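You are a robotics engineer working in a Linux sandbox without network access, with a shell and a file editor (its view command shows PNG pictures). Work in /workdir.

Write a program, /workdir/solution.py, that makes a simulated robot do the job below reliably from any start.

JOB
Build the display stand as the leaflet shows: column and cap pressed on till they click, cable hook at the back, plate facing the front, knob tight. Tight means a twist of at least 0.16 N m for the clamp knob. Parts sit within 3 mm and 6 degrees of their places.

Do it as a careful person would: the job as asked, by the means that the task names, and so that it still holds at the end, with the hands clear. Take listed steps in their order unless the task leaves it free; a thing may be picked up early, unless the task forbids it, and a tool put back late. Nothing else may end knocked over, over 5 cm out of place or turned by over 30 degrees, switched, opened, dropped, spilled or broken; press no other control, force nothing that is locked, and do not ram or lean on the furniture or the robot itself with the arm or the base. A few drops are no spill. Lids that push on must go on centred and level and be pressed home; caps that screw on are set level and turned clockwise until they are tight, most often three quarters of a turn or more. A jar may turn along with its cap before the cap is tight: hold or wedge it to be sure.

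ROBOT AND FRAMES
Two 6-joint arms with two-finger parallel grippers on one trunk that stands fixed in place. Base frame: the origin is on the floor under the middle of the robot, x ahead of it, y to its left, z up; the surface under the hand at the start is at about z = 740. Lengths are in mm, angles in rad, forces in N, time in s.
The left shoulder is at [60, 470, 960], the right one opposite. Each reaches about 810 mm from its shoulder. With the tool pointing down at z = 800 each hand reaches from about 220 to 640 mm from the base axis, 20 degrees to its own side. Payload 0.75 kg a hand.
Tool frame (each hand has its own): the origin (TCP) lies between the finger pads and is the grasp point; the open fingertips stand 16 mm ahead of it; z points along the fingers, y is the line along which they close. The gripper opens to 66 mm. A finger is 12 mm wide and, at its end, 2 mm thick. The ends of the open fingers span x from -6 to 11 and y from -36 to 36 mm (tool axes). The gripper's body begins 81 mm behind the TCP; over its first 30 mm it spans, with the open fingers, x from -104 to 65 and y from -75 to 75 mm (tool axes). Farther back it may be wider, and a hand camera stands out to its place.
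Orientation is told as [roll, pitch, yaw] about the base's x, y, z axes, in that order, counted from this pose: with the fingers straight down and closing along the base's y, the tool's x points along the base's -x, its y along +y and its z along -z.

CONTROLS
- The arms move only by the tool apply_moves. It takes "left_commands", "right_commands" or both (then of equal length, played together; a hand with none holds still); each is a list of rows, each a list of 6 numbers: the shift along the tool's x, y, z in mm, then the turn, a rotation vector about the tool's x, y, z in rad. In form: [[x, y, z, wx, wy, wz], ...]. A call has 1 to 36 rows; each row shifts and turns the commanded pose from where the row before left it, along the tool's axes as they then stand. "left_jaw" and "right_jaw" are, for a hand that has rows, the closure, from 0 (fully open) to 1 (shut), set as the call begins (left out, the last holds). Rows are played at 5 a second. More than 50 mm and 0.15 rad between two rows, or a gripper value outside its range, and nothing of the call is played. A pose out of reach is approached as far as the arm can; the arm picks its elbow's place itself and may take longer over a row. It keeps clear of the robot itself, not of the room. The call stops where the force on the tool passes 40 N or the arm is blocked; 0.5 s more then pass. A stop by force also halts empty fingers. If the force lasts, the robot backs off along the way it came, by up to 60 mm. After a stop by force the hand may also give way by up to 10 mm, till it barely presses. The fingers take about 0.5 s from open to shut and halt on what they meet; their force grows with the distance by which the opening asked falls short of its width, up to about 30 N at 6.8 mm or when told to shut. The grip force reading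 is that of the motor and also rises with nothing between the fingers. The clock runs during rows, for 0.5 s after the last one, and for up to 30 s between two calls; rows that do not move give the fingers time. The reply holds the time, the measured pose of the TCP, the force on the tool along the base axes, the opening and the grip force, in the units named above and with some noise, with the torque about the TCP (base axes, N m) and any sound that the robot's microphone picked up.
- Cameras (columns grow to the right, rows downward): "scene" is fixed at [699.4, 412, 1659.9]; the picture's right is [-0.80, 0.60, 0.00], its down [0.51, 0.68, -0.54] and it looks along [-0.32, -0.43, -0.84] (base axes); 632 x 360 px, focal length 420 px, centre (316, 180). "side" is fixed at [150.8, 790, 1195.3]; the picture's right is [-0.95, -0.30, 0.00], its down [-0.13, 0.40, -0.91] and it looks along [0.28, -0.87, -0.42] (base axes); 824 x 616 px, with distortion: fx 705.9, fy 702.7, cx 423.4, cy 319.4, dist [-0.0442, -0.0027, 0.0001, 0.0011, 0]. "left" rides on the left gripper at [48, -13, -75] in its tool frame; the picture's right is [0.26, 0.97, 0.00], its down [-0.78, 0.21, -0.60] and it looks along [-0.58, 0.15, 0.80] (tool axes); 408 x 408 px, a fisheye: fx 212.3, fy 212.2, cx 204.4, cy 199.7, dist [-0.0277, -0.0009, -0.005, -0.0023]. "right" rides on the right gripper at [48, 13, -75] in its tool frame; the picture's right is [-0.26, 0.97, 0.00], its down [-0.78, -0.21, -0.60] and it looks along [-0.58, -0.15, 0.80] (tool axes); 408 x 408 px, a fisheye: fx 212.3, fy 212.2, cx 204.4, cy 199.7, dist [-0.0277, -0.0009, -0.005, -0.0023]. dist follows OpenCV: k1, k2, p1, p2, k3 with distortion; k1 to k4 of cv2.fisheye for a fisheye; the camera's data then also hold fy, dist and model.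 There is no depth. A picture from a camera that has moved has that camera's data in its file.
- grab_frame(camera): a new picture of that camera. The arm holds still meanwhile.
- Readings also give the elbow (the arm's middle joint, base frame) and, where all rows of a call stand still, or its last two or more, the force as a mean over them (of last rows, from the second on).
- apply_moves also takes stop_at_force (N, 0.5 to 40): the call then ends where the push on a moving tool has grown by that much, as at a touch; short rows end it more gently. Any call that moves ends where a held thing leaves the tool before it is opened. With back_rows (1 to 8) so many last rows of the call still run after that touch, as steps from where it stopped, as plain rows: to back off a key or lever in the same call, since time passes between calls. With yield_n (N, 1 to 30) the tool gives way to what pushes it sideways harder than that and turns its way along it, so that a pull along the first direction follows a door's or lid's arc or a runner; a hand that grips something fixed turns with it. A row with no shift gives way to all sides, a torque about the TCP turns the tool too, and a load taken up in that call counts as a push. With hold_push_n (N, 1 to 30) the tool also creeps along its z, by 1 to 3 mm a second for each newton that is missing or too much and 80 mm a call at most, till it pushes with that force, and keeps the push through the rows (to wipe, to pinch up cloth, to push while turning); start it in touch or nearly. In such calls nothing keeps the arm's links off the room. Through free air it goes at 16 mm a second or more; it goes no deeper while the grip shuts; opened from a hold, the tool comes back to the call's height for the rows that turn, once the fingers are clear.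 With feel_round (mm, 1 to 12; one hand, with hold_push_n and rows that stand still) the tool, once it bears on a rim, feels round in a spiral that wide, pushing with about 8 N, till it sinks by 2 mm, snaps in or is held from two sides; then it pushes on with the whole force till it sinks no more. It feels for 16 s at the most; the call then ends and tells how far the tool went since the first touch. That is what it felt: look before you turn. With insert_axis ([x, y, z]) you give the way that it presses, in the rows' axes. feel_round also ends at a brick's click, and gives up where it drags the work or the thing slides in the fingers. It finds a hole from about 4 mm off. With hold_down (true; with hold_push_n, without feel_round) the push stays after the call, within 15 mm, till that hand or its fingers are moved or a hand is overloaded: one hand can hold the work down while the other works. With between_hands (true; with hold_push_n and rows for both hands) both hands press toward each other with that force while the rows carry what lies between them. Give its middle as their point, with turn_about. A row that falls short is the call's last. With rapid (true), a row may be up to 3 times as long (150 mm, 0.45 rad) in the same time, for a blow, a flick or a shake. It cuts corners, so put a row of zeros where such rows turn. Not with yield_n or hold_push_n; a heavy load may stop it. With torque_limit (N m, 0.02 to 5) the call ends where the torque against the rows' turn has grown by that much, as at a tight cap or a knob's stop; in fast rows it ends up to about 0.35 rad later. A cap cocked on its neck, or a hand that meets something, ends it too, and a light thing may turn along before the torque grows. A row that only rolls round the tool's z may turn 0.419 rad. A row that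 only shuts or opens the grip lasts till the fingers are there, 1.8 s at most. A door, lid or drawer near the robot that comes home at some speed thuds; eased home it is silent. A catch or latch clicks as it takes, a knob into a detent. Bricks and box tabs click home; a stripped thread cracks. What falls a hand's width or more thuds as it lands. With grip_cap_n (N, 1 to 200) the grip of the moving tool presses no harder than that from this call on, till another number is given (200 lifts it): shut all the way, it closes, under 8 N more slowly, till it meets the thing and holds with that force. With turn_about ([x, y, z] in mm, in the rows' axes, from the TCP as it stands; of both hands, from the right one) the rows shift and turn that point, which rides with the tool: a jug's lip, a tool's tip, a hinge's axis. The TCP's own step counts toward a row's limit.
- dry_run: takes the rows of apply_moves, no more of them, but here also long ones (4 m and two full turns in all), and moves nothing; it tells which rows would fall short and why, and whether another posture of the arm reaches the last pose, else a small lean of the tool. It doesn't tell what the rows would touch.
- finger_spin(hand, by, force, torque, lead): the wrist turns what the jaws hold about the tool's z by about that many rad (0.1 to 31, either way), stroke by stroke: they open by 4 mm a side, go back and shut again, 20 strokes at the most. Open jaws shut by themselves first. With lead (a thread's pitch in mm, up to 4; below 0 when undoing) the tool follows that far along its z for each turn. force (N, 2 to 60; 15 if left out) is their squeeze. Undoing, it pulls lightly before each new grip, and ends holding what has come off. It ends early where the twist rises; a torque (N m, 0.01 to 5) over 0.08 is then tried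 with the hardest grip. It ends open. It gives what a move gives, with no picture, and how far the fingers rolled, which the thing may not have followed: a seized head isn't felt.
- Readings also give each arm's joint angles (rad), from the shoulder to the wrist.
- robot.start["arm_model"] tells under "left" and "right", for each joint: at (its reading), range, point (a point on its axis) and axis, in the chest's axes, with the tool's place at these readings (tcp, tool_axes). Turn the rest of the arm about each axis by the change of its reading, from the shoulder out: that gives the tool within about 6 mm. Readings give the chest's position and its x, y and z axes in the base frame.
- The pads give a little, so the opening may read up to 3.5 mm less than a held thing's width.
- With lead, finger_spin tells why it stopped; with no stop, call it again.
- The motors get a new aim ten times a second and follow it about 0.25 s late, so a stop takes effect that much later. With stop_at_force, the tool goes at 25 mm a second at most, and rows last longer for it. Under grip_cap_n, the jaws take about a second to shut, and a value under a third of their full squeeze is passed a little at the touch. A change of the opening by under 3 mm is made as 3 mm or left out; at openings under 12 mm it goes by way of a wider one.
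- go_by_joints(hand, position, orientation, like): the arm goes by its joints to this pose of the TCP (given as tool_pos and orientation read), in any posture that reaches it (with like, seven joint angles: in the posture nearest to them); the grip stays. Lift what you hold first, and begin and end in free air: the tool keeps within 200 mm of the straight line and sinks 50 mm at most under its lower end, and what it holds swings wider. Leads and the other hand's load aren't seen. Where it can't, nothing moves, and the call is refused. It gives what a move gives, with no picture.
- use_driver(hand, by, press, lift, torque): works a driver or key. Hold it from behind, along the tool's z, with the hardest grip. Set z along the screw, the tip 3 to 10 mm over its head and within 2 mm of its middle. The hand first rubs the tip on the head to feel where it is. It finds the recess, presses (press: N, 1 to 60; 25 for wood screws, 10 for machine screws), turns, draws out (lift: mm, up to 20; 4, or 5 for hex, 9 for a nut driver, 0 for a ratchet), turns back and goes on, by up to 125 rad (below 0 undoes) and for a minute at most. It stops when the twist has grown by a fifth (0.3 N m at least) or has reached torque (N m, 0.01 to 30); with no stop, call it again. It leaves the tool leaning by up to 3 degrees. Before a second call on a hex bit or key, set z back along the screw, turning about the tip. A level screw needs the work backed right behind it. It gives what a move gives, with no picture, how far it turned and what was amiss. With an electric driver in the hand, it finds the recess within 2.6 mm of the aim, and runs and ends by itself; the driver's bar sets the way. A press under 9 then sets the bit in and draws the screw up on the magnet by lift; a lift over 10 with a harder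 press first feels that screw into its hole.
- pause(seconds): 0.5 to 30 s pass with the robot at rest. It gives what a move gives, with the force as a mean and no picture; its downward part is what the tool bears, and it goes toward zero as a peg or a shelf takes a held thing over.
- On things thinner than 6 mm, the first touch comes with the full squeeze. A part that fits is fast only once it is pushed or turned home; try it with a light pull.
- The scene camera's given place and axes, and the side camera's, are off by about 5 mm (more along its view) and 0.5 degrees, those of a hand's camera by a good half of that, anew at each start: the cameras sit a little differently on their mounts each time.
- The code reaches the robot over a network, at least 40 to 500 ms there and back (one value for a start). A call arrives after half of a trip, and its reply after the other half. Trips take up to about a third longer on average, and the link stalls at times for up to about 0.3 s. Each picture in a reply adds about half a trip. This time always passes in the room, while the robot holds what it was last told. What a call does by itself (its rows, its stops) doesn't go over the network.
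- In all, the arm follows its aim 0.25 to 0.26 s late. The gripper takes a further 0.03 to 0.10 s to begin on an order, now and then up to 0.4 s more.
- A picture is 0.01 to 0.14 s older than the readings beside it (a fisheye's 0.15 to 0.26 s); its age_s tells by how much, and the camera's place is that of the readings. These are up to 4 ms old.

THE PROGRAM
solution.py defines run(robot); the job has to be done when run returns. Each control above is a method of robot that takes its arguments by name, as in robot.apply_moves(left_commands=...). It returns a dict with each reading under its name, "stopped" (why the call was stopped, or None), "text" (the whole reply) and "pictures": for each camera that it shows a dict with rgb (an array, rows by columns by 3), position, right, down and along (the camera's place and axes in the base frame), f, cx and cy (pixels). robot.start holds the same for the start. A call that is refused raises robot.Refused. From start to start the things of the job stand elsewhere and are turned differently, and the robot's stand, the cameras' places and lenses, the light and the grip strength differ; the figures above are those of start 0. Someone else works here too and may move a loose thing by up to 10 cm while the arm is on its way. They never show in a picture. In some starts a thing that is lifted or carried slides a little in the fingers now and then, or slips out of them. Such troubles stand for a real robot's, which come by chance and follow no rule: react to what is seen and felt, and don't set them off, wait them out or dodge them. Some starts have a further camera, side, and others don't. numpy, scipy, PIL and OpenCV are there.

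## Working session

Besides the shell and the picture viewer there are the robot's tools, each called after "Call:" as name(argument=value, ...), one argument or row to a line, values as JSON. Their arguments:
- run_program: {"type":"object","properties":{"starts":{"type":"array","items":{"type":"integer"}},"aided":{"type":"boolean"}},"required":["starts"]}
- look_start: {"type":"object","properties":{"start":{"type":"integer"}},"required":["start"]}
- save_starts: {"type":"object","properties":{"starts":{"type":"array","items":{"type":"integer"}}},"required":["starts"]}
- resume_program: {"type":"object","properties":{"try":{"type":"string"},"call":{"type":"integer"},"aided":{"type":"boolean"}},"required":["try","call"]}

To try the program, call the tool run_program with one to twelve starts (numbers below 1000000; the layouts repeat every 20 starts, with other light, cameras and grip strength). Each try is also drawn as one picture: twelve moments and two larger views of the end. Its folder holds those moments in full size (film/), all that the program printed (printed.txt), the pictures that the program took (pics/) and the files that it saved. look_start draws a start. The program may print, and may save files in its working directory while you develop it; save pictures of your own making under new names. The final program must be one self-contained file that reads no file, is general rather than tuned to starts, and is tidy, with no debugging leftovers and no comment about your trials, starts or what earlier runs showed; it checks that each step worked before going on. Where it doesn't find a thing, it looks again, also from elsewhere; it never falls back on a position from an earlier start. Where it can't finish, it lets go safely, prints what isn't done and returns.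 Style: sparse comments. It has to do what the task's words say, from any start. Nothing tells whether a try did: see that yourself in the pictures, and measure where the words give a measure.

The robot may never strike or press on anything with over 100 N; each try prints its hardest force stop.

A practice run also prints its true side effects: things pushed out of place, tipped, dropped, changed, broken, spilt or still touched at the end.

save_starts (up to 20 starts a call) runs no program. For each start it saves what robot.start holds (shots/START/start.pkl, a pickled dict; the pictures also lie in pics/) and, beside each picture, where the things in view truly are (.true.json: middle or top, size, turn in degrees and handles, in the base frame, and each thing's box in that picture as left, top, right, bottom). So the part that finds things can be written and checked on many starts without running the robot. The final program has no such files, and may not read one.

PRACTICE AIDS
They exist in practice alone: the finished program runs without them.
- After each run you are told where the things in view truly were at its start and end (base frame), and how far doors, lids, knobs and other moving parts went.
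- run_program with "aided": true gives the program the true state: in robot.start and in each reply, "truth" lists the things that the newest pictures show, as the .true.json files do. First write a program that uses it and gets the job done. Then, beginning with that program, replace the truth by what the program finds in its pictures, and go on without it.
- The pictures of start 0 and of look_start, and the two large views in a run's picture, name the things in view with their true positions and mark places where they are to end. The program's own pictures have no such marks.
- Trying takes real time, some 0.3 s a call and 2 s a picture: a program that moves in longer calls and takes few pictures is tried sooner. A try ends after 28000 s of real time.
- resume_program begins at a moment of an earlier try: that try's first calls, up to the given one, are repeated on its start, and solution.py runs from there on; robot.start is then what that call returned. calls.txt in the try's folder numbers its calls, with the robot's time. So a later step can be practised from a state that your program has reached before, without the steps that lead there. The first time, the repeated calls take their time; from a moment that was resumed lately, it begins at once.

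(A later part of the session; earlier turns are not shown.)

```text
[97]         learn r short [ -0. -11.  -2.  -3.   1.  -5.] side [-0.1 -1.  -1.   1.   1.  -1. ] bias [ -2. -11.   6.   3.  -3.  -0.] lag [ 6. 10.  7.  3.  2.  3.]
[98]     refit clip 0.60 moved [-0.6 0.1 0.2 0.2 -0.0 -0.6]
[98]   picked width 45.6 off [-1.3 0.0 0.9 0.6 0.6 0.5]
[98] == clip real 947 sim 238
[98]   install clip right low 65 entry 180 tilt 38
[99]         learn r short [  1.  10. -11.  -1.  -1.  -3.] side [-1.  1.  1.  1. -1. -1.] bias [-1. -3. -4.  2. -3. -2.] lag [ 6. 11.  7.  3.  2.  3.]
[100]     refit clip 0.68 moved [5.5 0.2 -13.1 -0.2 -37.3 0.1]
[100]     refit foot 0.94 moved [0.1 -0.0 -0.0 0.1 0.0 0.0]
[100]      on seat [7.8 -1.2 183.4 -0.5 -37.6 0.2]
Trouble: the clip has shifted in the fingers.
[101]     withdraw right
[102] == clip real 1002 sim 254
Trouble: the clip can neither be installed nor put down.
[103] == clip real 1009 sim 257
Trouble: the clip can neither be installed nor put down.
[104] == clip real 1016 sim 259
Trouble: the clip can neither be installed nor put down.
[105] == clip real 1024 sim 261
Trouble: the clip can neither be installed nor put down.
[106] == clip real 1031 sim 264
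Trouble: the clip can neither be installed nor put down.
[107] == clip real 1039 sim 266
Trouble: the clip can neither be installed nor put down.
[108] == clip real 1048 sim 268
Trouble: the clip can neither be installed nor put down.
[109] == clip real 1056 sim 270
Trouble: the clip can neither be installed nor put down.
[110] == clip real 1064 sim 273
Trouble: the clip can neither be installed nor put down.
STOPPED: too many troubles

start 58: the program ran to its end; ended at 973 s after 403 calls; force stops 0; side effects: none; picture: runs/029_start58/film.png
truly, at the start (base frame, mm): display stand foot middle [445.0, -40.0, 776.0], turned -90.0 degrees; column boot middle [307.0, 196.0, 758.0], turned -164.0 degrees; cable clip middle [418.0, 157.0, 755.0], turned -1.0 degrees; height spacer middle [290.0, 287.0, 762.0], turned -4.0 degrees; height spacer middle [427.0, 346.0, 757.0], turned 120.0 degrees; stand arm middle [313.0, -276.0, 787.0], turned -117.0 degrees; swivel washer middle [535.0, -325.0, 758.0], turned -90.0 degrees; mounting plate middle [512.0, -230.0, 799.0], turned -90.0 degrees; stand column middle [557.0, 237.0, 766.0], turned 5.0 degrees; clamp knob middle [455.0, -325.0, 756.0], turned -90.0 degrees; column cap middle [345.0, 130.0, 757.0], turned -90.0 degrees; cream parts board middle [445.0, -40.0, 774.0], turned -90.0 degrees; orange cloth middle [654.0, 427.0, 766.0], its own corners [[540.0, 469.0, 741.0], [680.0, 443.0, 741.0], [796.0, 349.0, 741.0], [598.0, 468.0, 800.0]], 19% lying open; display stand leaflet middle [713.0, -96.0, 873.0], turned -89.0 degrees
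truly, at the end (base frame, mm): display stand foot middle [409.0, -44.0, 776.0], turned -71.0 degrees; column boot middle [461.0, -27.0, 772.0], turned -73.0 degrees; cable clip middle [475.0, -23.0, 789.0], turned -73.0 degrees; height spacer middle [284.0, 318.0, 757.0], turned -9.0 degrees; height spacer middle [462.0, -27.0, 813.0], turned -162.0 degrees; stand arm middle [313.0, -275.0, 787.0], turned -117.0 degrees; swivel washer middle [535.0, -324.0, 758.0], turned -90.0 degrees; mounting plate middle [513.0, -229.0, 799.0], turned -90.0 degrees; stand column middle [462.0, -27.0, 862.0], turned 18.0 degrees; clamp knob middle [455.0, -324.0, 756.0], turned -90.0 degrees; column cap middle [345.0, 131.0, 757.0], turned -90.0 degrees; cream parts board middle [445.0, -39.0, 774.0], turned -90.0 degrees; orange cloth middle [651.0, 436.0, 758.0], its own corners [[538.0, 471.0, 741.0], [680.0, 443.0, 741.0], [794.0, 350.0, 749.0], [588.0, 473.0, 781.0]], 21% lying open
       learn l short [-0. -6. -1.  2.  5.  2.] side [ 0.1 -1.  -1.  -1.   1.   1. ] bias [ -3. -11.   9.  -4.  -7.  -2.] lag [5. 9. 4. 3. 2. 4.]
[386]     refit spacer 0.55 moved [-0.7 0.1 0.7 -0.0 2.4 0.7]
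[386]   picked width 44.1 off [-0.8 0.2 0.5 -0.3 2.3 -0.6]
[386] == spacer real 3431 sim 925
[386]   install spacer left low 36 entry 166 tilt 40
[387]         learn l short [ 2.  1. -6.  9. -5.  2.] side [ 1.  1. -1.  1. -1.  1.] bias [ -1. -10.   4.   1. -10.  -1.] lag [5. 9. 4. 3. 2. 4.]
[388]     refit spacer 0.57 moved [-0.1 0.0 -0.1 -0.1 0.1 0.0]
[388]     refit foot 0.87 moved [0.1 0.0 -0.1 0.0 -0.0 0.1]
[388]      on seat [-3.7 1.4 177.6 0.3 1.0 -0.2]
[389]         learn l short [ 2. -5. 10.  5. -4.  2.] side [ 1.  1.  1.  1. -1. -1.] bias [  0. -13.   9.   3. -12.  -1.] lag [5. 9. 5. 3. 2. 4.]
[390]         learn l short [ 4. -6.  2. -0. -3.  3.] side [ 1. -1.  1. -1. -1.  1.] bias [  2. -15.  10.   3. -13.   0.] lag [ 5. 10.  5.  3.  2.  4.]
[391]         learn l short [-3. -1. -2.  4.  3. -4.] side [ 1. -1. -1. -1.  1.  1.] bias [  1. -16.   9.   4. -12.  -1.] lag [ 5. 10.  6.  3.  2.  4.]
[391]     settle 1.2 in 3 calls [0.1 -1.1 1.4 -0.3 0.5 0.3]
[393]     refit spacer 0.56 moved [0.0 0.0 -0.1 -0.0 0.1 -0.0]
[393]      on seat [-0.4 -0.1 157.4 0.3 0.1 -0.0]
[396]     grip 58 -> 58.0
[396]     withdraw left
[397] == spacer real 3531 sim 950
[398]         learn l short [-9. 15. -5. -6. 10. -8.] side [-1. -1.  1. -1.  1.  1.] bias [-8. -2.  5. -0. -4. -6.] lag [ 5. 10.  6.  3.  2.  4.]
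[399]         learn r short [ -5. -10.  -2. -15.   0.  13.] side [ 1.  1. -1. -1. -1.  1.] bias [ 20. -12.  -6. -15. -10.   5.] lag [ 5. 13. 10.  3.  2.  3.]
[400]     refit foot 0.89 moved [0.2 0.7 -0.0 0.0 -0.0 -0.2]
[400]     seen on post spacer 1.00 (-0.0,0.0,33.8 y-0.2 t0.3) true[462.0, -27.0, 813.0] y-252 t0 mine[462. -25. 813.]
The spacer is on.
[400] == spacer real 3558 sim 960
[400]   reach left spacer at (289.8,287.1,744.6 y176.4 t9.7) tilt 25 q [ 0.96  0.41  2.19 -0.56  0.82  2.85] true[290.0, 288.0, 762.0] y-94 t9 mine[288. 289. 762.]
[401]         learn r short [ 7. 16. -8.  4.  6. -4.] side [-1. -1.  1.  1.  1. -1.] bias [ 27.   1. -12. -13.  -5.   2.] lag [ 4. 12. 10.  3.  2.  3.]
[402]         learn l short [ 9. -2.  3.  7. -1.  3.] side [ 1.  1.  1. -1. -1.  1.] bias [ 0. -3.  7.  4. -5. -5.] lag [ 5. 10.  6.  3.  2.  4.]
[403]     refit spacer 0.54 moved [9.8 -31.8 0.1 -6.0 -7.6 -5.0]
Trouble: the spacer has shifted.
STOPPED: too many troubles

start 40: the program ran to its end; ended at 1081 s after 432 calls; force stops 0; side effects: none; picture: runs/029_start40/film.png
truly, at the start (base frame, mm): display stand foot middle [402.0, -68.0, 776.0], turned -7.0 degrees; column boot middle [535.0, 130.0, 758.0], turned -90.0 degrees; cable clip middle [433.0, 117.0, 755.0], turned -69.0 degrees; height spacer middle [416.0, 352.0, 757.0], turned 164.0 degrees; height spacer middle [306.0, 332.0, 757.0], turned -41.0 degrees; stand arm middle [398.0, -435.0, 779.0], turned -146.0 degrees; swivel washer middle [535.0, -325.0, 758.0], turned -90.0 degrees; mounting plate middle [512.0, -230.0, 799.0], turned -90.0 degrees; stand column middle [540.0, 230.0, 848.0], turned -90.0 degrees; clamp knob middle [437.0, -308.0, 756.0], turned 61.0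 degrees; column cap middle [356.0, 153.0, 757.0], turned 5.0 degrees; cream parts board middle [445.0, -40.0, 774.0], turned -90.0 degrees; display stand leaflet middle [715.0, -40.0, 873.0], turned -90.0 degrees
truly, at the end (base frame, mm): display stand foot middle [403.0, -68.0, 776.0], turned -7.0 degrees; column boot middle [410.0, -13.0, 772.0], turned -97.0 degrees; cable clip middle [412.0, 0.0, 789.0], turned -7.0 degrees; height spacer middle [410.0, -13.0, 848.0], turned 173.0 degrees; height spacer middle [410.0, -14.0, 813.0], turned 173.0 degrees; stand arm middle [406.0, -43.0, 905.0], turned -7.0 degrees; mounting plate middle [398.0, -101.0, 916.0], turned -9.0 degrees; stand column middle [410.0, -14.0, 862.0], turned 173.0 degrees; clamp knob middle [401.0, -85.0, 939.0], turned 98.0 degrees; column cap middle [410.0, -14.0, 963.0], turned -97.0 degrees; cream parts board middle [445.0, -40.0, 774.0], turned -90.0 degrees
 6. 14. 10.  4.  2.  4.]
[412]     refit foot 0.90 moved [-0.5 0.5 -0.0 -0.0 -0.0 -0.2]
[412]     seen on post knob 1.00 (70.3,0.2,65.6 y-0.0 t0.3) true[400.0, -85.0, 939.0] y-237 t2 mine[397. -88. 939.]
[413]         learn r short [ 1. -3.  3.  3.  2. -7.] side [ 0.6  1.  -1.  -0.1 -1.   0.3] bias [ -2. -20. -11.  -2.   0.   1.] lag [ 6. 14. 10.  4.  2.  4.]
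[414]     refit foot 0.92 moved [0.1 0.2 0.0 0.0 0.1 0.1]
[415]         learn r short [ 1.  1.  1.  2. -6. -4.] side [ 0.7  1.  -1.   0.6  1.  -1. ] bias [ -2. -19. -10.  -2.  -3.  -1.] lag [ 6. 14. 10.  4.  2.  4.]
[416]     refit foot 0.92 moved [-0.2 -0.1 0.0 -0.0 -0.0 -0.0]
[417]         learn r short [ 2.  1. -3.  2.  3.  1.] side [ 0.3  1.  -1.   0.4  1.  -1. ] bias [ -2. -19. -12.  -2.  -1.  -1.] lag [ 6. 14. 10.  4.  2.  4.]
[418]         learn r short [2. 1. 6. 1. 4. 4.] side [ 1.   0.2 -1.   0.   1.   1. ] bias [  1. -19. -10.  -2.  -0.   1.] lag [ 6. 14. 10.  4.  2.  4.]
[419]         learn r short [ 0. -0. -4.  3.  1. -2.] side [1. 1. 1. 1. 1. 1.] bias [  1. -19. -11.   1.   0.  -0.] lag [ 6. 14.  9.  4.  2.  4.]
[419]     settle 1.3 in 2 calls [-0.2 1.1 1.4 -0.3 -0.0 0.1]
[420]     grip 0 -> 28.8
[421]    >> stopped in row 16 (right hand): the torque grew by the amount asked; the commanded pose is now the measured one
[421]     roll 4.50 to -0.43 twist -0.37 w 28.8 stopped in row 16 (right hand): the torque grew by the amount asked; the commanded pose is now the measured one
[423]     roll 0.05 to -0.41 twist 0.35 w 28.5 None
[423]     twist_home True -0.41 twist 0.35
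[425]     grip 42 -> 42.6
[425]     withdraw right
[426] == knob real 3822 sim 1052
[428]         learn r short [-1.  5. -9.  3.  8. -1.] side [-1. -1.  1.  1. -1. -1.] bias [ -0. -15. -19.   2.   6.  -1.] lag [ 6. 14.  9.  4.  2.  4.]
[429]     refit foot 0.92 moved [0.2 -0.2 -0.2 -0.0 -0.1 0.1]
[429]     seen on post knob 1.00 (70.4,-0.2,65.4 y0.0 t0.8) true[401.0, -85.0, 939.0] y8 t2 mine[397. -88. 939.]
[430]         learn r short [-1. -6. 12. -1. -8. -4.] side [-1. -1.  1.  1. -1. -1.] bias [ -1. -19. -10.   2.   1.  -3.] lag [ 6. 14.  9.  4.  2.  4.]
[431]     refit foot 0.90 moved [-0.4 0.5 0.1 -0.0 0.0 -0.1]
[431]     seen on post plate 1.00 (70.1,0.2,40.3 y-2.1 t1.9) true[398.0, -101.0, 916.0] y-99 t3 mine[ 395. -105.  917.]
The knob is on.
[432]         learn r short [ 2. 17. -3.  1.  2.  2.] side [-1.  -1.   1.  -1.  -0.7  1. ] bias [  1.  -4. -12.   2.   1.  -2.] lag [ 6. 14.  9.  4.  2.  4.]
[432] end real 3895

start 43: the program ran to its end; ended at 1273 s after 509 calls; force stops 0; side effects: none; picture: runs/029_start43/film.png
truly, at the start (base frame, mm): display stand foot middle [413.0, -63.0, 776.0], turned -171.0 degrees; column boot middle [540.0, 102.0, 758.0], turned 171.0 degrees; cable clip middle [437.0, 148.0, 755.0], turned -81.0 degrees; height spacer middle [289.0, 279.0, 763.0], turned -97.0 degrees; height spacer middle [431.0, 270.0, 765.0], turned 49.0 degrees; stand arm middle [378.0, -419.0, 779.0], turned 86.0 degrees; swivel washer middle [535.0, -325.0, 758.0], turned -90.0 degrees; mounting plate middle [512.0, -230.0, 799.0], turned -90.0 degrees; stand column middle [526.0, 247.0, 766.0], turned 155.0 degrees; clamp knob middle [447.0, -293.0, 756.0], turned 14.0 degrees; column cap middle [332.0, 137.0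, 757.0], turned -19.0 degrees; cream parts board middle [445.0, -40.0, 774.0], turned -90.0 degrees; display stand leaflet middle [719.0, -49.0, 873.0], turned -90.0 degrees
truly, at the end (base frame, mm): display stand foot middle [377.0, -50.0, 776.0], turned 167.0 degrees; column boot middle [365.0, -103.0, 772.0], turned 168.0 degrees; cable clip middle [362.0, -116.0, 789.0], turned 168.0 degrees; height spacer middle [365.0, -104.0, 813.0], turned 168.0 degrees; height spacer middle [365.0, -104.0, 848.0], turned 78.0 degrees; stand arm middle [372.0, -74.0, 905.0], turned 168.0 degrees; swivel washer middle [380.0, -35.0, 902.0], turned -66.0 degrees; mounting plate middle [384.0, -17.0, 917.0], turned 167.0 degrees; stand column middle [365.0, -103.0, 862.0], turned 78.0 degrees; clamp knob middle [381.0, -33.0, 939.0], turned 54.0 degrees; column cap middle [365.0, -103.0, 963.0], turned -12.0 degrees; cream parts board middle [445.0, -40.0, 774.0], turned -90.0 degrees
sim 1203
[489]         learn l short [-8. -6. -3.  5.  1. -4.] side [ 1. -1.  1. -1. -1. -1.] bias [-2. -7. -1. -3. -3. -6.] lag [ 5. 10. 10.  3.  3.  4.]
[490]     refit foot 0.82 moved [0.0 -0.0 -0.0 -0.0 -0.0 -0.0]
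[490]     seen on post knob 1.00 (70.1,-0.2,65.6 y-0.0 t0.2) true[380.0, -33.0, 939.0] y78 t2 mine[383. -32. 938.]
[491]         learn l short [  5.  20. -15. -15.   9.  12.] side [-1. -1.  1.  1.  1.  1.] bias [  2.  10. -14. -11.   3.   0.] lag [ 5. 10. 10.  3.  3.  4.]
[492]         learn r short [ -4. -15.  -1.   2.  -4.  -3.] side [ 1.   1.  -1.  -0.5 -1.  -1. ] bias [  1. -17.  -9.  -0.  -2.   2.] lag [ 5. 14.  9.  5.  2.  4.]
[493]     refit foot 0.90 moved [-0.3 -0.5 0.0 -0.1 -0.0 0.1]
[494]         learn r short [-0.  3. -7. -1. -1. -1.] side [-1.   1.  -1.   0.9  1.  -0.8] bias [  0. -15. -14.  -0.  -2.   2.] lag [ 5. 14.  9.  5.  2.  4.]
[495]     refit foot 0.94 moved [0.1 -0.1 -0.0 0.0 -0.0 0.0]
[496]         learn r short [ -2.  -5.  11.   1. -10.  -1.] side [-0.4  1.  -1.  -0.1  1.   0.2] bias [  0. -18.  -6.  -0.  -7.   2.] lag [ 5. 14.  9.  5.  2.  4.]
[496]     settle 0.7 in 0 calls [-0.4 -0.5 -0.7 -0.2 -0.1 -0.0]
[497]     grip 0 -> 28.9
[498]    >> stopped in row 16 (right hand): the torque grew by the amount asked; the commanded pose is now the measured one
[498]     roll 4.50 to -0.43 twist -0.24 w 28.9 stopped in row 16 (right hand): the torque grew by the amount asked; the commanded pose is now the measured one
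[500]     roll 0.05 to -0.42 twist 0.35 w 28.9 None
[500]     twist_home True -0.42 twist 0.35
[502]     grip 43 -> 42.9
[502]     withdraw right
[503] == knob real 4548 sim 1245
[505]         learn r short [-2.  3. -3. -0.  4. -3.] side [-1. -1.  1.  1. -1.  1.] bias [ -2. -16.  -9.  -1.  -4.  -0.] lag [ 5. 13.  9.  5.  2.  4.]
[506]     refit foot 0.81 moved [0.1 -0.0 0.1 0.0 0.0 -0.0]
[506]     seen on post knob 1.00 (69.8,0.1,66.7 y0.0 t0.3) true[381.0, -33.0, 939.0] y-36 t2 mine[383. -33. 940.]
[507]         learn r short [ 2. -5. -5.  3.  7.  0.] side [ 1.   1.  -1.  -1.  -0.9  1. ] bias [  0. -20. -13.   1.  -4.  -0.] lag [ 5. 13.  9.  5.  2.  4.]
[508]     refit foot 0.84 moved [-0.2 0.3 -0.1 0.0 0.0 -0.1]
[508]     seen on post plate 1.00 (70.0,0.2,39.3 y-1.6 t1.6) true[384.0, -17.0, 917.0] y77 t3 mine[387. -15. 916.]
The knob is on.
[509]         learn r short [-0. 18.  2. -3.  4.  2.] side [-1. -1.  1.  1. -1. -1.] bias [  0.  -6. -11.  -1.  -1.   1.] lag [ 5. 12.  9.  5.  2.  4.]
[509] end real 4612

start 44: the program ran to its end; ended at 710 s after 291 calls; force stops 1, the hardest at 40 N; side effects: ms clip is still touched; picture: runs/029_start44/film.png
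truly, at the start (base frame, mm): display stand foot middle [395.0, -11.0, 776.0], turned -174.0 degrees; column boot middle [549.0, 146.0, 758.0], turned 123.0 degrees; cable clip middle [439.0, 130.0, 755.0], turned -90.0 degrees; height spacer middle [429.0, 288.0, 764.0], turned 43.0 degrees; height spacer middle [308.0, 221.0, 765.0], turned -76.0 degrees; stand arm middle [333.0, -314.0, 787.0], turned 67.0 degrees; swivel washer middle [535.0, -325.0, 758.0], turned -90.0 degrees; mounting plate middle [512.0, -230.0, 799.0], turned -90.0 degrees; stand column middle [540.0, 230.0, 848.0], turned -90.0 degrees; clamp knob middle [455.0, -325.0, 756.0], turned -90.0 degrees; column cap middle [345.0, 130.0, 757.0], turned -90.0 degrees; cream parts board middle [445.0, -40.0, 774.0], turned -90.0 degrees; display stand leaflet middle [715.0, -38.0, 873.0], turned -90.0 degrees
truly, at the end (base frame, mm): display stand foot middle [362.0, -40.0, 776.0], turned 166.0 degrees; column boot middle [348.0, -93.0, 772.0], turned 75.0 degrees; cable clip middle [353.0, -69.0, 1028.0], turned 164.0 degrees; height spacer middle [429.0, 288.0, 764.0], turned 42.0 degrees; height spacer middle [308.0, 221.0, 765.0], turned -76.0 degrees; stand arm middle [333.0, -315.0, 787.0], turned 67.0 degrees; swivel washer middle [535.0, -325.0, 758.0], turned -90.0 degrees; mounting plate middle [512.0, -230.0, 799.0], turned -90.0 degrees; stand column middle [348.0, -93.0, 862.0], turned 166.0 degrees; clamp knob middle [455.0, -325.0, 756.0], turned -90.0 degrees; column cap middle [345.0, 130.0, 757.0], turned -90.0 degrees; cream parts board middle [445.0, -40.0, 774.0], turned -90.0 degrees; display stand leaflet middle [715.0, -38.0, 873.0], turned -90.0 degrees
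2]     grip 66 -> 66.0
[272]     withdraw left
[273] == boot real 2336 sim 660
[274]         learn l short [ 0. -8.  4. -0. -2.  3.] side [ 1. -1. -1. -1.  1.  1.] bias [ -1. -27.  -6.   6.   0.   0.] lag [ 5. 11.  7.  3.  2.  4.]
[275]     refit foot 0.80 moved [-1.4 -0.6 0.2 -0.0 0.1 0.4]
[275]     seen on post boot 1.00 (-0.1,-0.1,0.1 y-0.0 t0.4) true[348.0, -93.0, 772.0] y-15 t0 mine[346. -92. 772.]
The boot is on.
[275] == clip real 2349 sim 663
[275]   reach left clip at (421.8,130.5,747.6 y-179.7 t0.1) tilt 37 q [ 0.97  0.65  1.82 -1.17  0.56  1.91] true[439.0, 130.0, 755.0] y-180 t0 mine[436. 131. 755.]
[276]         learn l short [ 1. 10.  0. -5.  1. -3.] side [ 1. -1.  1. -1. -1.  1.] bias [ -1. -19.  -6.   3.   1.  -2.] lag [ 5. 11.  7.  3.  2.  4.]
[277]     refit clip 0.74 moved [0.1 0.1 0.2 -0.0 0.1 -0.1]
[278]         learn l short [ 1.  7. -8. -7.  5.  0.] side [-1.  1. -1. -1. -1.  1.] bias [  0. -14. -11.   0.   3.  -2.] lag [ 5. 12.  8.  3.  2.  4.]
[279]     refit clip 0.66 moved [-1.1 -0.3 0.1 -0.0 0.0 0.0]
[280]         learn l short [ 0.  2.  0.  1.  0. -1.] side [-1.  1. -1.  1. -1. -1.] bias [  1. -14. -11.   0.   3.  -2.] lag [ 5. 12.  8.  3.  2.  4.]
[280]     settle 0.7 in 1 calls [-0.9 -0.3 -0.6 0.0 0.2 -0.4]
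[281]     settle 0.3 in 0 calls [-0.3 0.1 -0.4 0.1 -0.1 -0.1]
[282]     grip 0 -> 45.9
[283]         learn l short [ -0.  -7.   3.   8.   2. -11.] side [-0.1 -1.  -1.   1.   1.  -1. ] bias [  1. -18. -11.   3.   4.  -6.] lag [ 5. 13.  8.  3.  2.  4.]
[284]     refit clip 0.50 moved [-2.0 0.0 -1.1 -0.1 0.8 0.0]
[284]   picked width 45.9 off [-0.6 -0.1 2.4 -0.1 -0.8 0.0]
[284] == clip real 2400 sim 685
[284]   install clip left low 59 entry 180 tilt 37
[285]         learn l short [-1. -4.  3.  2. -6.  6.] side [ 1.   1.  -1.  -0.1 -1.  -0.4] bias [ -1. -21.  -8.   3.   0.  -6.] lag [ 5. 13.  8.  3.  2.  4.]
[286]     refit clip 0.61 moved [8.4 0.0 -11.3 -0.6 -37.2 0.1]
[286]     refit foot 0.87 moved [-0.2 0.1 -0.0 -0.0 0.0 0.1]
[286]      on seat [9.3 -0.0 182.4 -0.9 -37.7 -0.5]
Trouble: the clip has shifted in the fingers.
[287]     withdraw left
[288] == clip real 2442 sim 702
Trouble: the clip can neither be installed nor put down.
[289] == clip real 2448 sim 705
Trouble: the clip can neither be installed nor put down.
[290] == clip real 2455 sim 707
Trouble: the clip can neither be installed nor put down.
[291] == clip real 2462 sim 710
Trouble: the clip can neither be installed nor put down.
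STOPPED: too many troubles

start 45: the program ran to its end; ended at 1221 s after 471 calls; force stops 0; side effects: none; picture: runs/029_start45/film.png
truly, at the start (base frame, mm): display stand foot middle [477.0, -9.0, 776.0], turned 116.0 degrees; column boot middle [300.0, -64.0, 758.0], turned 93.0 degrees; cable clip middle [296.0, 25.0, 756.0], turned -25.0 degrees; height spacer middle [432.0, 289.0, 765.0], turned -109.0 degrees; height spacer middle [342.0, 289.0, 765.0], turned -34.0 degrees; stand arm middle [351.0, -361.0, 786.0], turned -124.0 degrees; swivel washer middle [528.0, -314.0, 758.0], turned -91.0 degrees; mounting plate middle [507.0, -219.0, 799.0], turned -91.0 degrees; stand column middle [555.0, 210.0, 766.0], turned 4.0 degrees; clamp knob middle [448.0, -313.0, 756.0], turned -91.0 degrees; column cap middle [355.0, 167.0, 757.0], turned -133.0 degrees; cream parts board middle [443.0, -28.0, 774.0], turned -91.0 degrees
truly, at the end (base frame, mm): display stand foot middle [403.0, -79.0, 776.0], turned 129.0 degrees; column boot middle [360.0, -114.0, 772.0], turned 39.0 degrees; cable clip middle [349.0, -122.0, 789.0], turned 129.0 degrees; height spacer middle [360.0, -114.0, 848.0], turned -51.0 degrees; height spacer middle [359.0, -114.0, 813.0], turned 39.0 degrees; stand arm middle [383.0, -95.0, 905.0], turned 129.0 degrees; swivel washer middle [415.0, -70.0, 902.0], turned -78.0 degrees; mounting plate middle [429.0, -58.0, 916.0], turned 129.0 degrees; stand column middle [360.0, -114.0, 862.0], turned 39.0 degrees; clamp knob middle [416.0, -69.0, 939.0], turned -71.0 degrees; column cap middle [360.0, -114.0, 963.0], turned -51.0 degrees; cream parts board middle [443.0, -28.0, 774.0], turned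 -91.0 degrees
.0 0.1]
[450]     seen on post knob 1.00 (70.4,0.2,66.8 y-0.0 t0.3) true[416.0, -68.0, 939.0] y-49 t2 mine[415. -66. 939.]
[451]         learn l short [ 15.  15. -15. -19.  19.  18.] side [-1. -1.  1.  1.  1.  1.] bias [ 18.  11. -17. -18.  18.  20.] lag [ 4. 13.  8.  2.  3.  4.]
[452]         learn r short [ -1. -13.   4.  -2.   0.   1.] side [ 1.   1.  -1.  -0.8 -1.  -1. ] bias [  2. -17.  -9.   1.   3.   0.] lag [ 5. 12. 10.  4.  2.  4.]
[453]     refit foot 0.91 moved [-0.0 -0.2 -0.1 -0.0 -0.0 -0.0]
[454]         learn r short [-2. -3.  1.  0. -5. -2.] side [-0.7  1.  -1.  -0.2  1.   0.3] bias [  2. -20.  -9.   1.   0.   0.] lag [ 5. 12. 10.  4.  2.  4.]
[455]     refit foot 0.91 moved [0.2 -0.2 0.0 0.0 0.0 0.1]
[456]         learn r short [-1.  5. -4.  2. -2. -1.] side [-0.8  1.  -1.  -0.8  1.  -1. ] bias [  2. -16. -11.   1.  -1.   0.] lag [ 5. 12. 10.  4.  2.  4.]
[456]     settle 1.4 in 0 calls [-1.2 0.4 -1.3 -0.1 0.0 -0.0]
[457]     grip 0 -> 30.0
[458]    >> stopped in row 15 (right hand): the torque grew by the amount asked; the commanded pose is now the measured one
[458]     roll 4.50 to -0.56 twist -0.16 w 29.4 stopped in row 15 (right hand): the torque grew by the amount asked; the commanded pose is now the measured one
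[460]     roll 0.05 to -0.55 twist 0.34 w 29.1 None
[461]     roll 0.03 to -0.51 twist 0.41 w 29.1 None
[461]     twist_home True -0.51 twist 0.41
[463]     grip 43 -> 43.1
[463]     withdraw right
[464] == knob real 4344 sim 1183
[466]         learn r short [-1.  0. -4. -0. -1.  2.] side [-1. -1.  1.  1. -1. -1.] bias [  1. -16. -15.   1.  -2.   2.] lag [ 5. 12. 10.  4.  2.  4.]
[467]     refit foot 0.90 moved [-0.3 0.1 0.1 0.0 0.0 -0.0]
[467]     seen on post knob 1.00 (69.9,-0.2,66.7 y0.0 t0.1) true[416.0, -69.0, 939.0] y-161 t2 mine[415. -68. 940.]
[468]         learn r short [ 1.  6.  4.  1.  9. -1.] side [-1. -1.  1. -1.  1.  1.] bias [  2. -11. -11.   2.   5.   2.] lag [ 5. 12. 10.  4.  2.  4.]
[469]         learn l short [-10. -12.  12.  -2. -11.  -4.] side [ 1.   1.  -1.  -0.5 -1.   1. ] bias [  8.   1.  -7. -18.  11.  18.] lag [ 3. 12.  8.  2.  3.  4.]
[470]     refit foot 0.89 moved [0.2 0.2 -0.1 -0.0 -0.0 -0.1]
[470]     seen on post plate 1.00 (70.0,0.3,40.4 y0.6 t1.3) true[429.0, -58.0, 916.0] y39 t3 mine[428. -55. 917.]
The knob is on.
[471]         learn l short [  5.   8. -10.  -7.  14.   3.] side [-1. -1.  1. -1.  1.  1.] bias [ 13.   7. -16. -23.  20.  20.] lag [ 3. 12.  8.  2.  3.  4.]
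[471] end real 4431

start 47: the program ran to its end; ended at 546 s after 202 calls; force stops 0; side effects: ms clip is still touched; picture: runs/029_start47/film.png
truly, at the start (base frame, mm): display stand foot middle [495.0, -140.0, 776.0], turned -90.0 degrees; column boot middle [585.0, 30.0, 758.0], turned -90.0 degrees; cable clip middle [476.0, 51.0, 755.0], turned -166.0 degrees; height spacer middle [331.0, 172.0, 763.0], turned 121.0 degrees; height spacer middle [473.0, 207.0, 761.0], turned 9.0 degrees; stand arm middle [379.0, -379.0, 787.0], turned 104.0 degrees; swivel washer middle [585.0, -425.0, 758.0], turned -90.0 degrees; mounting plate middle [562.0, -330.0, 799.0], turned -90.0 degrees; stand column middle [590.0, 130.0, 848.0], turned -90.0 degrees; clamp knob middle [517.0, -413.0, 756.0], turned -179.0 degrees; column cap middle [402.0, 14.0, 757.0], turned 25.0 degrees; cream parts board middle [495.0, -140.0, 774.0], turned -90.0 degrees
truly, at the end (base frame, mm): display stand foot middle [451.0, -93.0, 776.0], turned -66.0 degrees; column boot middle [501.0, -71.0, 772.0], turned 23.0 degrees; cable clip middle [422.0, 132.0, 855.0], turned -23.0 degrees; height spacer middle [331.0, 172.0, 763.0], turned 121.0 degrees; height spacer middle [473.0, 207.0, 761.0], turned 9.0 degrees; stand arm middle [379.0, -379.0, 787.0], turned 104.0 degrees; swivel washer middle [585.0, -425.0, 758.0], turned -90.0 degrees; mounting plate middle [562.0, -330.0, 799.0], turned -90.0 degrees; stand column middle [501.0, -71.0, 862.0], turned -157.0 degrees; clamp knob middle [517.0, -413.0, 756.0], turned -179.0 degrees; column cap middle [402.0, 14.0, 757.0], turned 25.0 degrees; cream parts board middle [495.0, -140.0, 774.0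], turned -90.0 degrees; orange cloth middle [704.0, 327.0, 766.0], its own corners [[590.0, 369.0, 741.0], [730.0, 343.0, 741.0], [846.0, 249.0, 741.0], [648.0, 368.0, 800.0]], 19% lying open; display stand leaflet middle [764.0, -148.0, 873.0], turned -88.0 degrees
0.3]
[179] == clip real 1862 sim 480
[179]   put (411.6,122.2,748.0 y-112.5 t0.0)
[180]         learn l short [-1.  8. -4.  1. 10.  5.] side [-0.4 -1.   1.   0.2 -1.   1. ] bias [-0. -8.  7. -4. -3.  4.] lag [ 4. 14.  5.  3.  2.  3.]
[181]     refit clip 0.69 moved [-0.1 0.0 0.2 0.2 0.4 -0.0]
[182]         learn l short [-0. -0. -3. -2. -2. -3.] side [-1.   1.  -0.7  1.  -1.  -1. ] bias [-0. -8.  7. -5. -4.  3.] lag [ 4. 14.  5.  3.  2.  3.]
[182]     settle 1.8 in 0 calls [-0.2 1.7 0.7 -0.3 -0.0 -0.2]
[185]     grip 60 -> 59.8
[185]     withdraw left
[186] == clip real 1939 sim 502
[186]   reach right clip at (412.7,121.3,748.0 y-112.6 t0.0) tilt 37 q [ 1.01  1.09  0.9   0.17  0.55 -0.33] true[421.0, 129.0, 803.0] y-114 t1 mine[418. 134. 755.]
[187]         learn l short [10. 18. -7. -5.  8.  4.] side [-1. -1.  1.  1.  1. -1.] bias [10.  8.  1. -8.  1.  6.] lag [ 4. 13.  5.  3.  2.  3.]
[188]         learn r short [ -6. -18.   8.  14.  -6. -11.] side [-0.6  1.  -1.   1.  -1.  -1. ] bias [ 6. -4.  2.  5. -4. -6.] lag [ 4. 12.  7.  3.  2.  3.]
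[189]     refit clip 0.70 moved [-0.2 -0.9 -0.2 -0.0 0.0 0.1]
[190]         learn r short [ -6.  -3.  -1.   9. -13.  -0.] side [ 1.  1. -1. -1.  1.  1.] bias [  1.  -5.   1.   9. -10.  -6.] lag [ 4. 12.  7.  3.  2.  3.]
[191]     refit clip 0.60 moved [-0.3 -0.1 0.0 0.0 0.0 0.1]
[192]         learn r short [-0. -2. -5.  3.  9. -1.] side [-1. -1.  1.  1. -1. -1.] bias [ 1. -6. -1. 10. -7. -7.] lag [ 4. 12.  6.  3.  2.  3.]
[192]     settle 1.3 in 1 calls [1.7 -0.4 1.4 0.2 -0.1 -0.1]
[193]     settle 1.4 in 0 calls [-1.6 -0.8 -1.5 -0.0 0.3 -0.0]
[194]     grip 0 -> 45.9
[195]         learn r short [ -0. -16.  13.   9.  -3.  -9.] side [-0. -1. -1. -1.  1.  1.] bias [  1. -17.   8.  14.  -8. -10.] lag [ 4. 13.  6.  3.  2.  3.]
[196]     refit clip 0.79 moved [5.1 0.1 -11.8 0.3 -38.3 -0.3]
[196]   picked width 45.9 off [12.1 0.1 12.9 0.3 38.8 0.1]
[196] == clip real 2012 sim 527
Trouble: the clip can neither be installed nor put down.
[197]     withdraw right
[198] == clip real 2038 sim 535
Trouble: the clip can neither be installed nor put down.
[199] == clip real 2047 sim 538
Trouble: the clip can neither be installed nor put down.
[200] == clip real 2057 sim 541
Trouble: the clip can neither be installed nor put down.
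[201] == clip real 2067 sim 544
Trouble: the clip can neither be installed nor put down.
[202] == clip real 2076 sim 546
Trouble: the clip can neither be installed nor put down.
STOPPED: too many troubles

start 51: the program ran to its end; ended at 1087 s after 503 calls; force stops 0; side effects: none; picture: runs/029_start51/film.png
truly, at the start (base frame, mm): display stand foot middle [445.0, -40.0, 776.0], turned -90.0 degrees; column boot middle [527.0, 109.0, 758.0], turned 93.0 degrees; cable clip middle [439.0, 130.0, 755.0], turned -90.0 degrees; height spacer middle [351.0, 329.0, 757.0], turned 80.0 degrees; height spacer middle [326.0, 235.0, 765.0], turned 110.0 degrees; stand arm middle [305.0, -334.0, 787.0], turned -5.0 degrees; swivel washer middle [535.0, -325.0, 758.0], turned -90.0 degrees; mounting plate middle [515.0, -246.0, 798.0], turned -105.0 degrees; stand column middle [540.0, 230.0, 848.0], turned -90.0 degrees; clamp knob middle [455.0, -325.0, 756.0], turned -90.0 degrees; column cap middle [339.0, 163.0, 757.0], turned 81.0 degrees; cream parts board middle [445.0, -40.0, 774.0], turned -90.0 degrees; display stand leaflet middle [711.0, -43.0, 873.0], turned -90.0 degrees
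truly, at the end (base frame, mm): display stand foot middle [361.0, -39.0, 776.0], turned -89.0 degrees; column boot middle [416.0, -38.0, 772.0], turned 92.0 degrees; cable clip middle [430.0, -38.0, 789.0], turned -88.0 degrees; height spacer middle [416.0, -38.0, 813.0], turned 92.0 degrees; height spacer middle [416.0, -38.0, 848.0], turned 2.0 degrees; stand arm middle [386.0, -38.0, 905.0], turned -88.0 degrees; swivel washer middle [345.0, -40.0, 902.0], turned -34.0 degrees; mounting plate middle [327.0, -40.0, 916.0], turned -91.0 degrees; stand column middle [416.0, -38.0, 862.0], turned -178.0 degrees; clamp knob middle [344.0, -40.0, 939.0], turned -42.0 degrees; column cap middle [416.0, -38.0, 963.0], turned 92.0 degrees; cream parts board middle [445.0, -40.0, 774.0], turned -90.0 degrees
0]     grip 16 -> 16.2
[480]     withdraw right
[481] == knob real 4075 sim 1032
[482]         learn r short [ 0.  3.  5. -1. -4. -3.] side [-1. -1.  1.  1. -1.  1.] bias [ -1. -14. -13.   1.   1.  -1.] lag [ 7. 14.  9.  3.  3.  3.]
[483]     refit foot 0.79 moved [-0.1 0.4 0.0 0.0 0.0 -0.2]
[483]     seen on post knob 1.00 (70.2,0.2,65.4 y0.0 t0.4) true[344.0, -40.0, 939.0] y-20 t2 mine[345. -44. 939.]
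[484]         learn r short [ 4. -3. -1. -2.  4.  1.] side [-1.   1.  -1.   0.9 -1.  -1. ] bias [  2. -17. -14.   1.   3.  -0.] lag [ 7. 13.  9.  3.  3.  3.]
[485]     refit foot 0.90 moved [-0.1 0.1 0.1 -0.0 0.0 0.0]
[486]         learn r short [ 2.  1. -5. -0. -5. -1.] side [ 0.5  1.  -1.  -0.3  1.  -0.6] bias [  2. -16. -18.   1.   1.  -0.] lag [ 7. 14.  9.  3.  2.  3.]
[487]     refit foot 0.90 moved [0.0 0.0 0.0 0.0 -0.0 -0.0]
[488]         learn r short [-1. -2.  3. -0.  0. -2.] side [-0.4  1.  -1.   0.7  1.  -1. ] bias [  2. -17. -16.   1.   1.  -1.] lag [ 7. 13.  9.  3.  2.  3.]
[488]     settle 0.8 in 0 calls [0.3 -0.8 0.1 0.1 0.0 0.1]
[489]     grip 0 -> 29.4
[490]    >> stopped in row 17 (right hand): the torque grew by the amount asked; the commanded pose is now the measured one
[490]     roll 4.50 to -0.37 twist -0.26 w 28.7 stopped in row 17 (right hand): the torque grew by the amount asked; the commanded pose is now the measured one
[492]     roll 0.05 to -0.34 twist 0.15 w 28.7 None
[493]     roll 0.03 to -0.31 twist 0.33 w 28.7 None
[494]     roll 0.03 to -0.28 twist 0.35 w 28.7 None
[494]     twist_home True -0.28 twist 0.35
[496]     grip 43 -> 42.6
[496]     withdraw right
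[497] == knob real 4203 sim 1065
[499]         learn r short [-5.  3.  4.  2. -9. -2.] side [-1. -1.  1.  1. -1.  1.] bias [ -2. -15. -12.   2.  -5.  -2.] lag [ 7. 13.  9.  3.  3.  3.]
[500]     refit foot 0.82 moved [-0.1 0.3 -0.1 0.0 -0.0 -0.1]
[500]     seen on post knob 1.00 (70.1,0.1,65.3 y0.0 t0.3) true[344.0, -40.0, 939.0] y-132 t2 mine[345. -44. 938.]
[501]         learn r short [ 6.  7. -3.  2.  4.  4.] side [-1. -1.  1.  1.  1. -1.] bias [  3. -10. -15.   3.  -3.  -0.] lag [ 7. 13.  9.  3.  3.  3.]
[502]     refit foot 0.81 moved [-0.1 -0.2 -0.0 0.0 -0.0 0.0]
[502]     seen on post plate 1.00 (70.1,0.6,40.1 y-2.5 t1.9) true[327.0, -40.0, 916.0] y-181 t3 mine[328. -45. 916.]
The knob is on.
[503]         learn r short [ 0.  4.  4. -5.  5. -1.] side [-1. -1.  1. -1.  1.  1.] bias [  3.  -6. -11.   0.   1.  -1.] lag [ 7. 13.  9.  3.  3.  3.]
[503] end real 4259

start 52: the program ran to its end; ended at 1148 s after 416 calls; force stops 0; side effects: none; picture: runs/029_start52/film.png
truly, at the start (base frame, mm): display stand foot middle [442.0, -23.0, 776.0], turned 84.0 degrees; column boot middle [529.0, 149.0, 758.0], turned 85.0 degrees; cable clip middle [410.0, 167.0, 755.0], turned 95.0 degrees; height spacer middle [446.0, 293.0, 763.0], turned 68.0 degrees; height spacer middle [307.0, 326.0, 757.0], turned 50.0 degrees; stand arm middle [345.0, -428.0, 779.0], turned 63.0 degrees; swivel washer middle [535.0, -325.0, 758.0], turned -90.0 degrees; mounting plate middle [512.0, -230.0, 799.0], turned -90.0 degrees; stand column middle [540.0, 230.0, 848.0], turned -90.0 degrees; clamp knob middle [455.0, -325.0, 756.0], turned -90.0 degrees; column cap middle [337.0, 156.0, 757.0], turned 6.0 degrees; cream parts board middle [445.0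, -40.0, 774.0], turned -90.0 degrees
truly, at the end (base frame, mm): display stand foot middle [370.0, -40.0, 776.0], turned 96.0 degrees; column boot middle [427.0, -43.0, 772.0], turned -179.0 degrees; cable clip middle [410.0, 167.0, 755.0], turned 95.0 degrees; height spacer middle [446.0, 294.0, 763.0], turned 68.0 degrees; height spacer middle [307.0, 326.0, 757.0], turned 50.0 degrees; stand arm middle [345.0, -428.0, 779.0], turned 63.0 degrees; swivel washer middle [535.0, -325.0, 758.0], turned -90.0 degrees; mounting plate middle [512.0, -230.0, 799.0], turned -90.0 degrees; stand column middle [315.0, -45.0, 862.0], turned 95.0 degrees; clamp knob middle [455.0, -325.0, 756.0], turned -90.0 degrees; column cap middle [337.0, 156.0, 757.0], turned 6.0 degrees; cream parts board middle [445.0, -40.0, 774.0], turned -90.0 degrees
  learn r short [ -3. -16.  20.   7. -20.  -9.] side [ 1.   1.  -1.  -0.6  1.  -1. ] bias [ -1. -13.  19. -13. -14.   0.] lag [4. 6. 4. 3. 2. 5.]
[399]     anchor True
[400]         learn r short [ 2. -4. -4.  3.  7.  0.] side [ 1. -1.  1.  1.  1.  1.] bias [  0. -16.  16. -11. -10.   0.] lag [4. 7. 4. 3. 2. 5.]
[401]     anchor True
[402]         learn r short [  1.   6. -18.  -2.   8.  -0.] side [-1. -1.  1. -1. -1.  1.] bias [  1. -11.   1. -12.  -4.   0.] lag [4. 7. 4. 3. 2. 5.]
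[403]     anchor True
[404]         learn r short [ 2.  8. -2. -3. -2.  1.] side [-1.  1. -1.  1.  1. -1.] bias [  3.  -4.  -1. -14.  -6.   1.] lag [4. 7. 4. 3. 2. 5.]
[405]     anchor True
[406]         learn r short [-2.  1. -1.  6.  8. -3.] side [ 1. -1.  1. -1. -1. -1.] bias [  2.  -3.  -2. -10.  -1.  -1.] lag [4. 7. 4. 3. 2. 5.]
[407]     anchor True
[408]         learn r short [-1.  6.  5.  2.  0. 11.] side [ 1. -1.  1. -1. -1.  1.] bias [ 1.  2.  2. -9. -0.  5.] lag [4. 7. 4. 3. 2. 5.]
[409]     anchor True
[409]   find ['boot'] 24 views; missing ['boot']
[409]   find ['boot'] 24 views; missing ['boot']
[409] == boot real 3066 sim 1103
[409]   seek boot
[409] == boot real 3066 sim 1103
[410]         learn r short [ -2.   2.  -9.   5.  -5. -10.] side [-0.  1. -1.  1. -1. -1.] bias [ 1.  4. -5. -7. -4. -1.] lag [4. 7. 4. 3. 2. 5.]
[411]     refit foot 0.78 moved [-0.0 0.4 -0.0 -0.0 -0.0 -0.1]
[411]     seen on post boot 0.00 (0.0,0.0,0.0 y0.0 t0.0) true[427.0, -43.0, 772.0] y-269 t0 mine[314. -48. 772.]
[412]         learn r short [-5. -9. 10.  5. -5. -5.] side [ 1.  -1.   0.2 -1.  -1.   1. ] bias [-4. -3. -5. -3. -7. -3.] lag [4. 8. 4. 3. 2. 5.]
[413]     refit foot 0.82 moved [0.7 -0.1 0.0 -0.0 -0.0 0.2]
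[413]     seen on post boot 0.00 (0.0,0.0,0.0 y0.0 t0.0) true[427.0, -43.0, 772.0] y-269 t0 mine[315. -48. 772.]
[414]         learn r short [-2.  4.  2.  0.  5. -1.] side [-1.  1. -1.  1.  1. -1.] bias [-5.  1. -4. -3. -4. -4.] lag [4. 8. 4. 3. 2. 5.]
[415]     refit foot 0.82 moved [-0.6 -0.2 -0.0 0.0 -0.0 0.0]
[415]     seen on post boot 0.00 (0.0,0.0,0.0 y0.0 t0.0) true[427.0, -43.0, 772.0] y-269 t0 mine[315. -48. 772.]
Trouble: the boot is not on its post.
[415] == boot real 3137 sim 1140
[415]   seek boot
Giving up: the boot was not found. Not done: boot, clip, spacer, spacer, arm, washer, plate, cap, knob.
[416]         learn r short [ 9.  4.  3. -6.  2. 10.] side [-1. -1.  1. -1.  1.  1.] bias [ 3.  4. -1. -7. -2.  2.] lag [4. 8. 4. 3. 2. 5.]
[416] end real 3152

start 56: the program ran to its end; ended at 1027 s after 434 calls; force stops 0; side effects: none; picture: runs/029_start56/film.png
truly, at the start (base frame, mm): display stand foot middle [451.0, -25.0, 776.0], turned 171.0 degrees; column boot middle [535.0, 130.0, 758.0], turned -90.0 degrees; cable clip middle [439.0, 130.0, 755.0], turned -90.0 degrees; height spacer middle [284.0, 261.0, 764.0], turned 54.0 degrees; height spacer middle [396.0, 219.0, 765.0], turned -74.0 degrees; stand arm middle [363.0, -250.0, 787.0], turned 172.0 degrees; swivel washer middle [535.0, -325.0, 758.0], turned -90.0 degrees; mounting plate middle [512.0, -230.0, 799.0], turned -90.0 degrees; stand column middle [540.0, 230.0, 848.0], turned -90.0 degrees; clamp knob middle [471.0, -342.0, 756.0], turned 149.0 degrees; column cap middle [345.0, 130.0, 757.0], turned -90.0 degrees; cream parts board middle [445.0, -40.0, 774.0], turned -90.0 degrees; display stand leaflet middle [715.0, -40.0, 873.0],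 turned -90.0 degrees
truly, at the end (base frame, mm): display stand foot middle [401.0, -58.0, 776.0], turned 145.0 degrees; column boot middle [369.0, -103.0, 772.0], turned -125.0 degrees; cable clip middle [362.0, -114.0, 789.0], turned 145.0 degrees; height spacer middle [369.0, -103.0, 813.0], turned 145.0 degrees; height spacer middle [369.0, -103.0, 848.0], turned -125.0 degrees; stand arm middle [386.0, -78.0, 905.0], turned 145.0 degrees; swivel washer middle [410.0, -45.0, 902.0], turned -27.0 degrees; mounting plate middle [420.0, -30.0, 916.0], turned 146.0 degrees; stand column middle [370.0, -103.0, 862.0], turned -125.0 degrees; clamp knob middle [411.0, -44.0, 939.0], turned -168.0 degrees; column cap middle [370.0, -103.0, 963.0], turned -125.0 degrees; cream parts board middle [445.0, -40.0, 774.0], turned -90.0 degrees; orange cloth middle [654.0, 427.0, 766.0], its own corners [[540.0, 469.0, 741.0], [680.0, 443.0, 741.0], [796.0, 349.0, 741.0], [598.0, 468.0, 800.0]], 19% lying open
t 0.89 moved [-0.1 -0.0 0.0 -0.0 0.0 -0.0]
[414]     seen on post knob 1.00 (70.4,0.1,66.8 y-0.0 t0.3) true[411.0, -44.0, 939.0] y-142 t2 mine[405. -45. 940.]
[415]         learn l short [ 20.  13.  -9. -11.  10.  20.] side [-1.  -1.   1.  -0.5  1.   1. ] bias [ 20.  10. -12.  -8.  10.  20.] lag [ 3. 11.  7.  3.  3.  3.]
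[416]         learn r short [  2. -16.   6.   1.  -6.   2.] side [ 1.  1. -1.  0. -1. -1.] bias [  2. -25.   1.   1.  -3.   1.] lag [ 6. 13.  7.  3.  2.  3.]
[417]     refit foot 0.91 moved [-0.2 -0.2 -0.1 -0.0 -0.0 0.1]
[418]         learn r short [ -2.  10. -20.   3.   5.  -2.] side [ 1.  1. -1. -1.  1.  1.] bias [  0. -17. -14.   4.  -1.   0.] lag [ 6. 13.  7.  3.  2.  3.]
[419]     refit foot 0.91 moved [-0.1 -0.0 0.1 -0.0 0.0 -0.0]
[420]         learn r short [-1. -9. 11.  1. -5. -2.] side [-0.   1.  -1.  -0.8  1.   0. ] bias [  0. -23.  -5.   4.  -3.   0.] lag [ 6. 13.  7.  3.  2.  3.]
[420]     settle 1.2 in 0 calls [0.4 -1.0 1.3 -0.1 -0.1 0.0]
[421]     grip 0 -> 29.4
[422]    >> stopped in row 16 (right hand): the torque grew by the amount asked; the commanded pose is now the measured one
[422]     roll 4.50 to -0.45 twist -0.18 w 29.1 stopped in row 16 (right hand): the torque grew by the amount asked; the commanded pose is now the measured one
[424]     roll 0.05 to -0.43 twist 0.35 w 28.8 None
[424]     twist_home True -0.43 twist 0.35
[426]     grip 43 -> 42.8
[426]     withdraw right
[427] == knob real 3664 sim 996
[429]         learn r short [-0.  1.  0. -2.  2. -4.] side [-0.9 -1.   1.   0.4 -1.   1. ] bias [  0. -22.  -5.   4.  -2.  -3.] lag [ 6. 13.  7.  3.  2.  3.]
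[430]     refit foot 0.90 moved [0.2 -0.0 0.0 -0.0 0.0 0.0]
[430]     seen on post knob 1.00 (69.9,0.1,66.8 y0.0 t0.0) true[411.0, -44.0, 939.0] y-258 t2 mine[405. -45. 940.]
[431]         learn r short [-3. 20. -6. -5.  3.  5.] side [-1.  -1.   1.  -0.7  1.   1. ] bias [ -2.  -5. -10.   4.   0.   0.] lag [ 6. 13.  7.  3.  2.  3.]
[432]         learn l short [-17.  -1.  -4.  -7. -10.  -4.] side [ 1.   1.   0.1  1.  -1.  -1. ] bias [  5.   9. -12.  -8.   4.  18.] lag [ 2. 11.  7.  3.  3.  4.]
[433]     refit foot 0.91 moved [-0.3 -0.0 0.1 0.0 0.0 -0.1]
[433]     seen on post plate 1.00 (70.0,0.2,40.3 y1.0 t2.2) true[420.0, -30.0, 916.0] y56 t3 mine[415. -31. 917.]
The knob is on.
[434]         learn l short [ 18.   9.  -2. -10.   8.  20.] side [-1.  -1.   1.  -0.5  1.   1. ] bias [ 21.  17. -13.  -8.   9.  29.] lag [ 2. 11.  7.  3.  3.  4.]
[434] end real 3740
```

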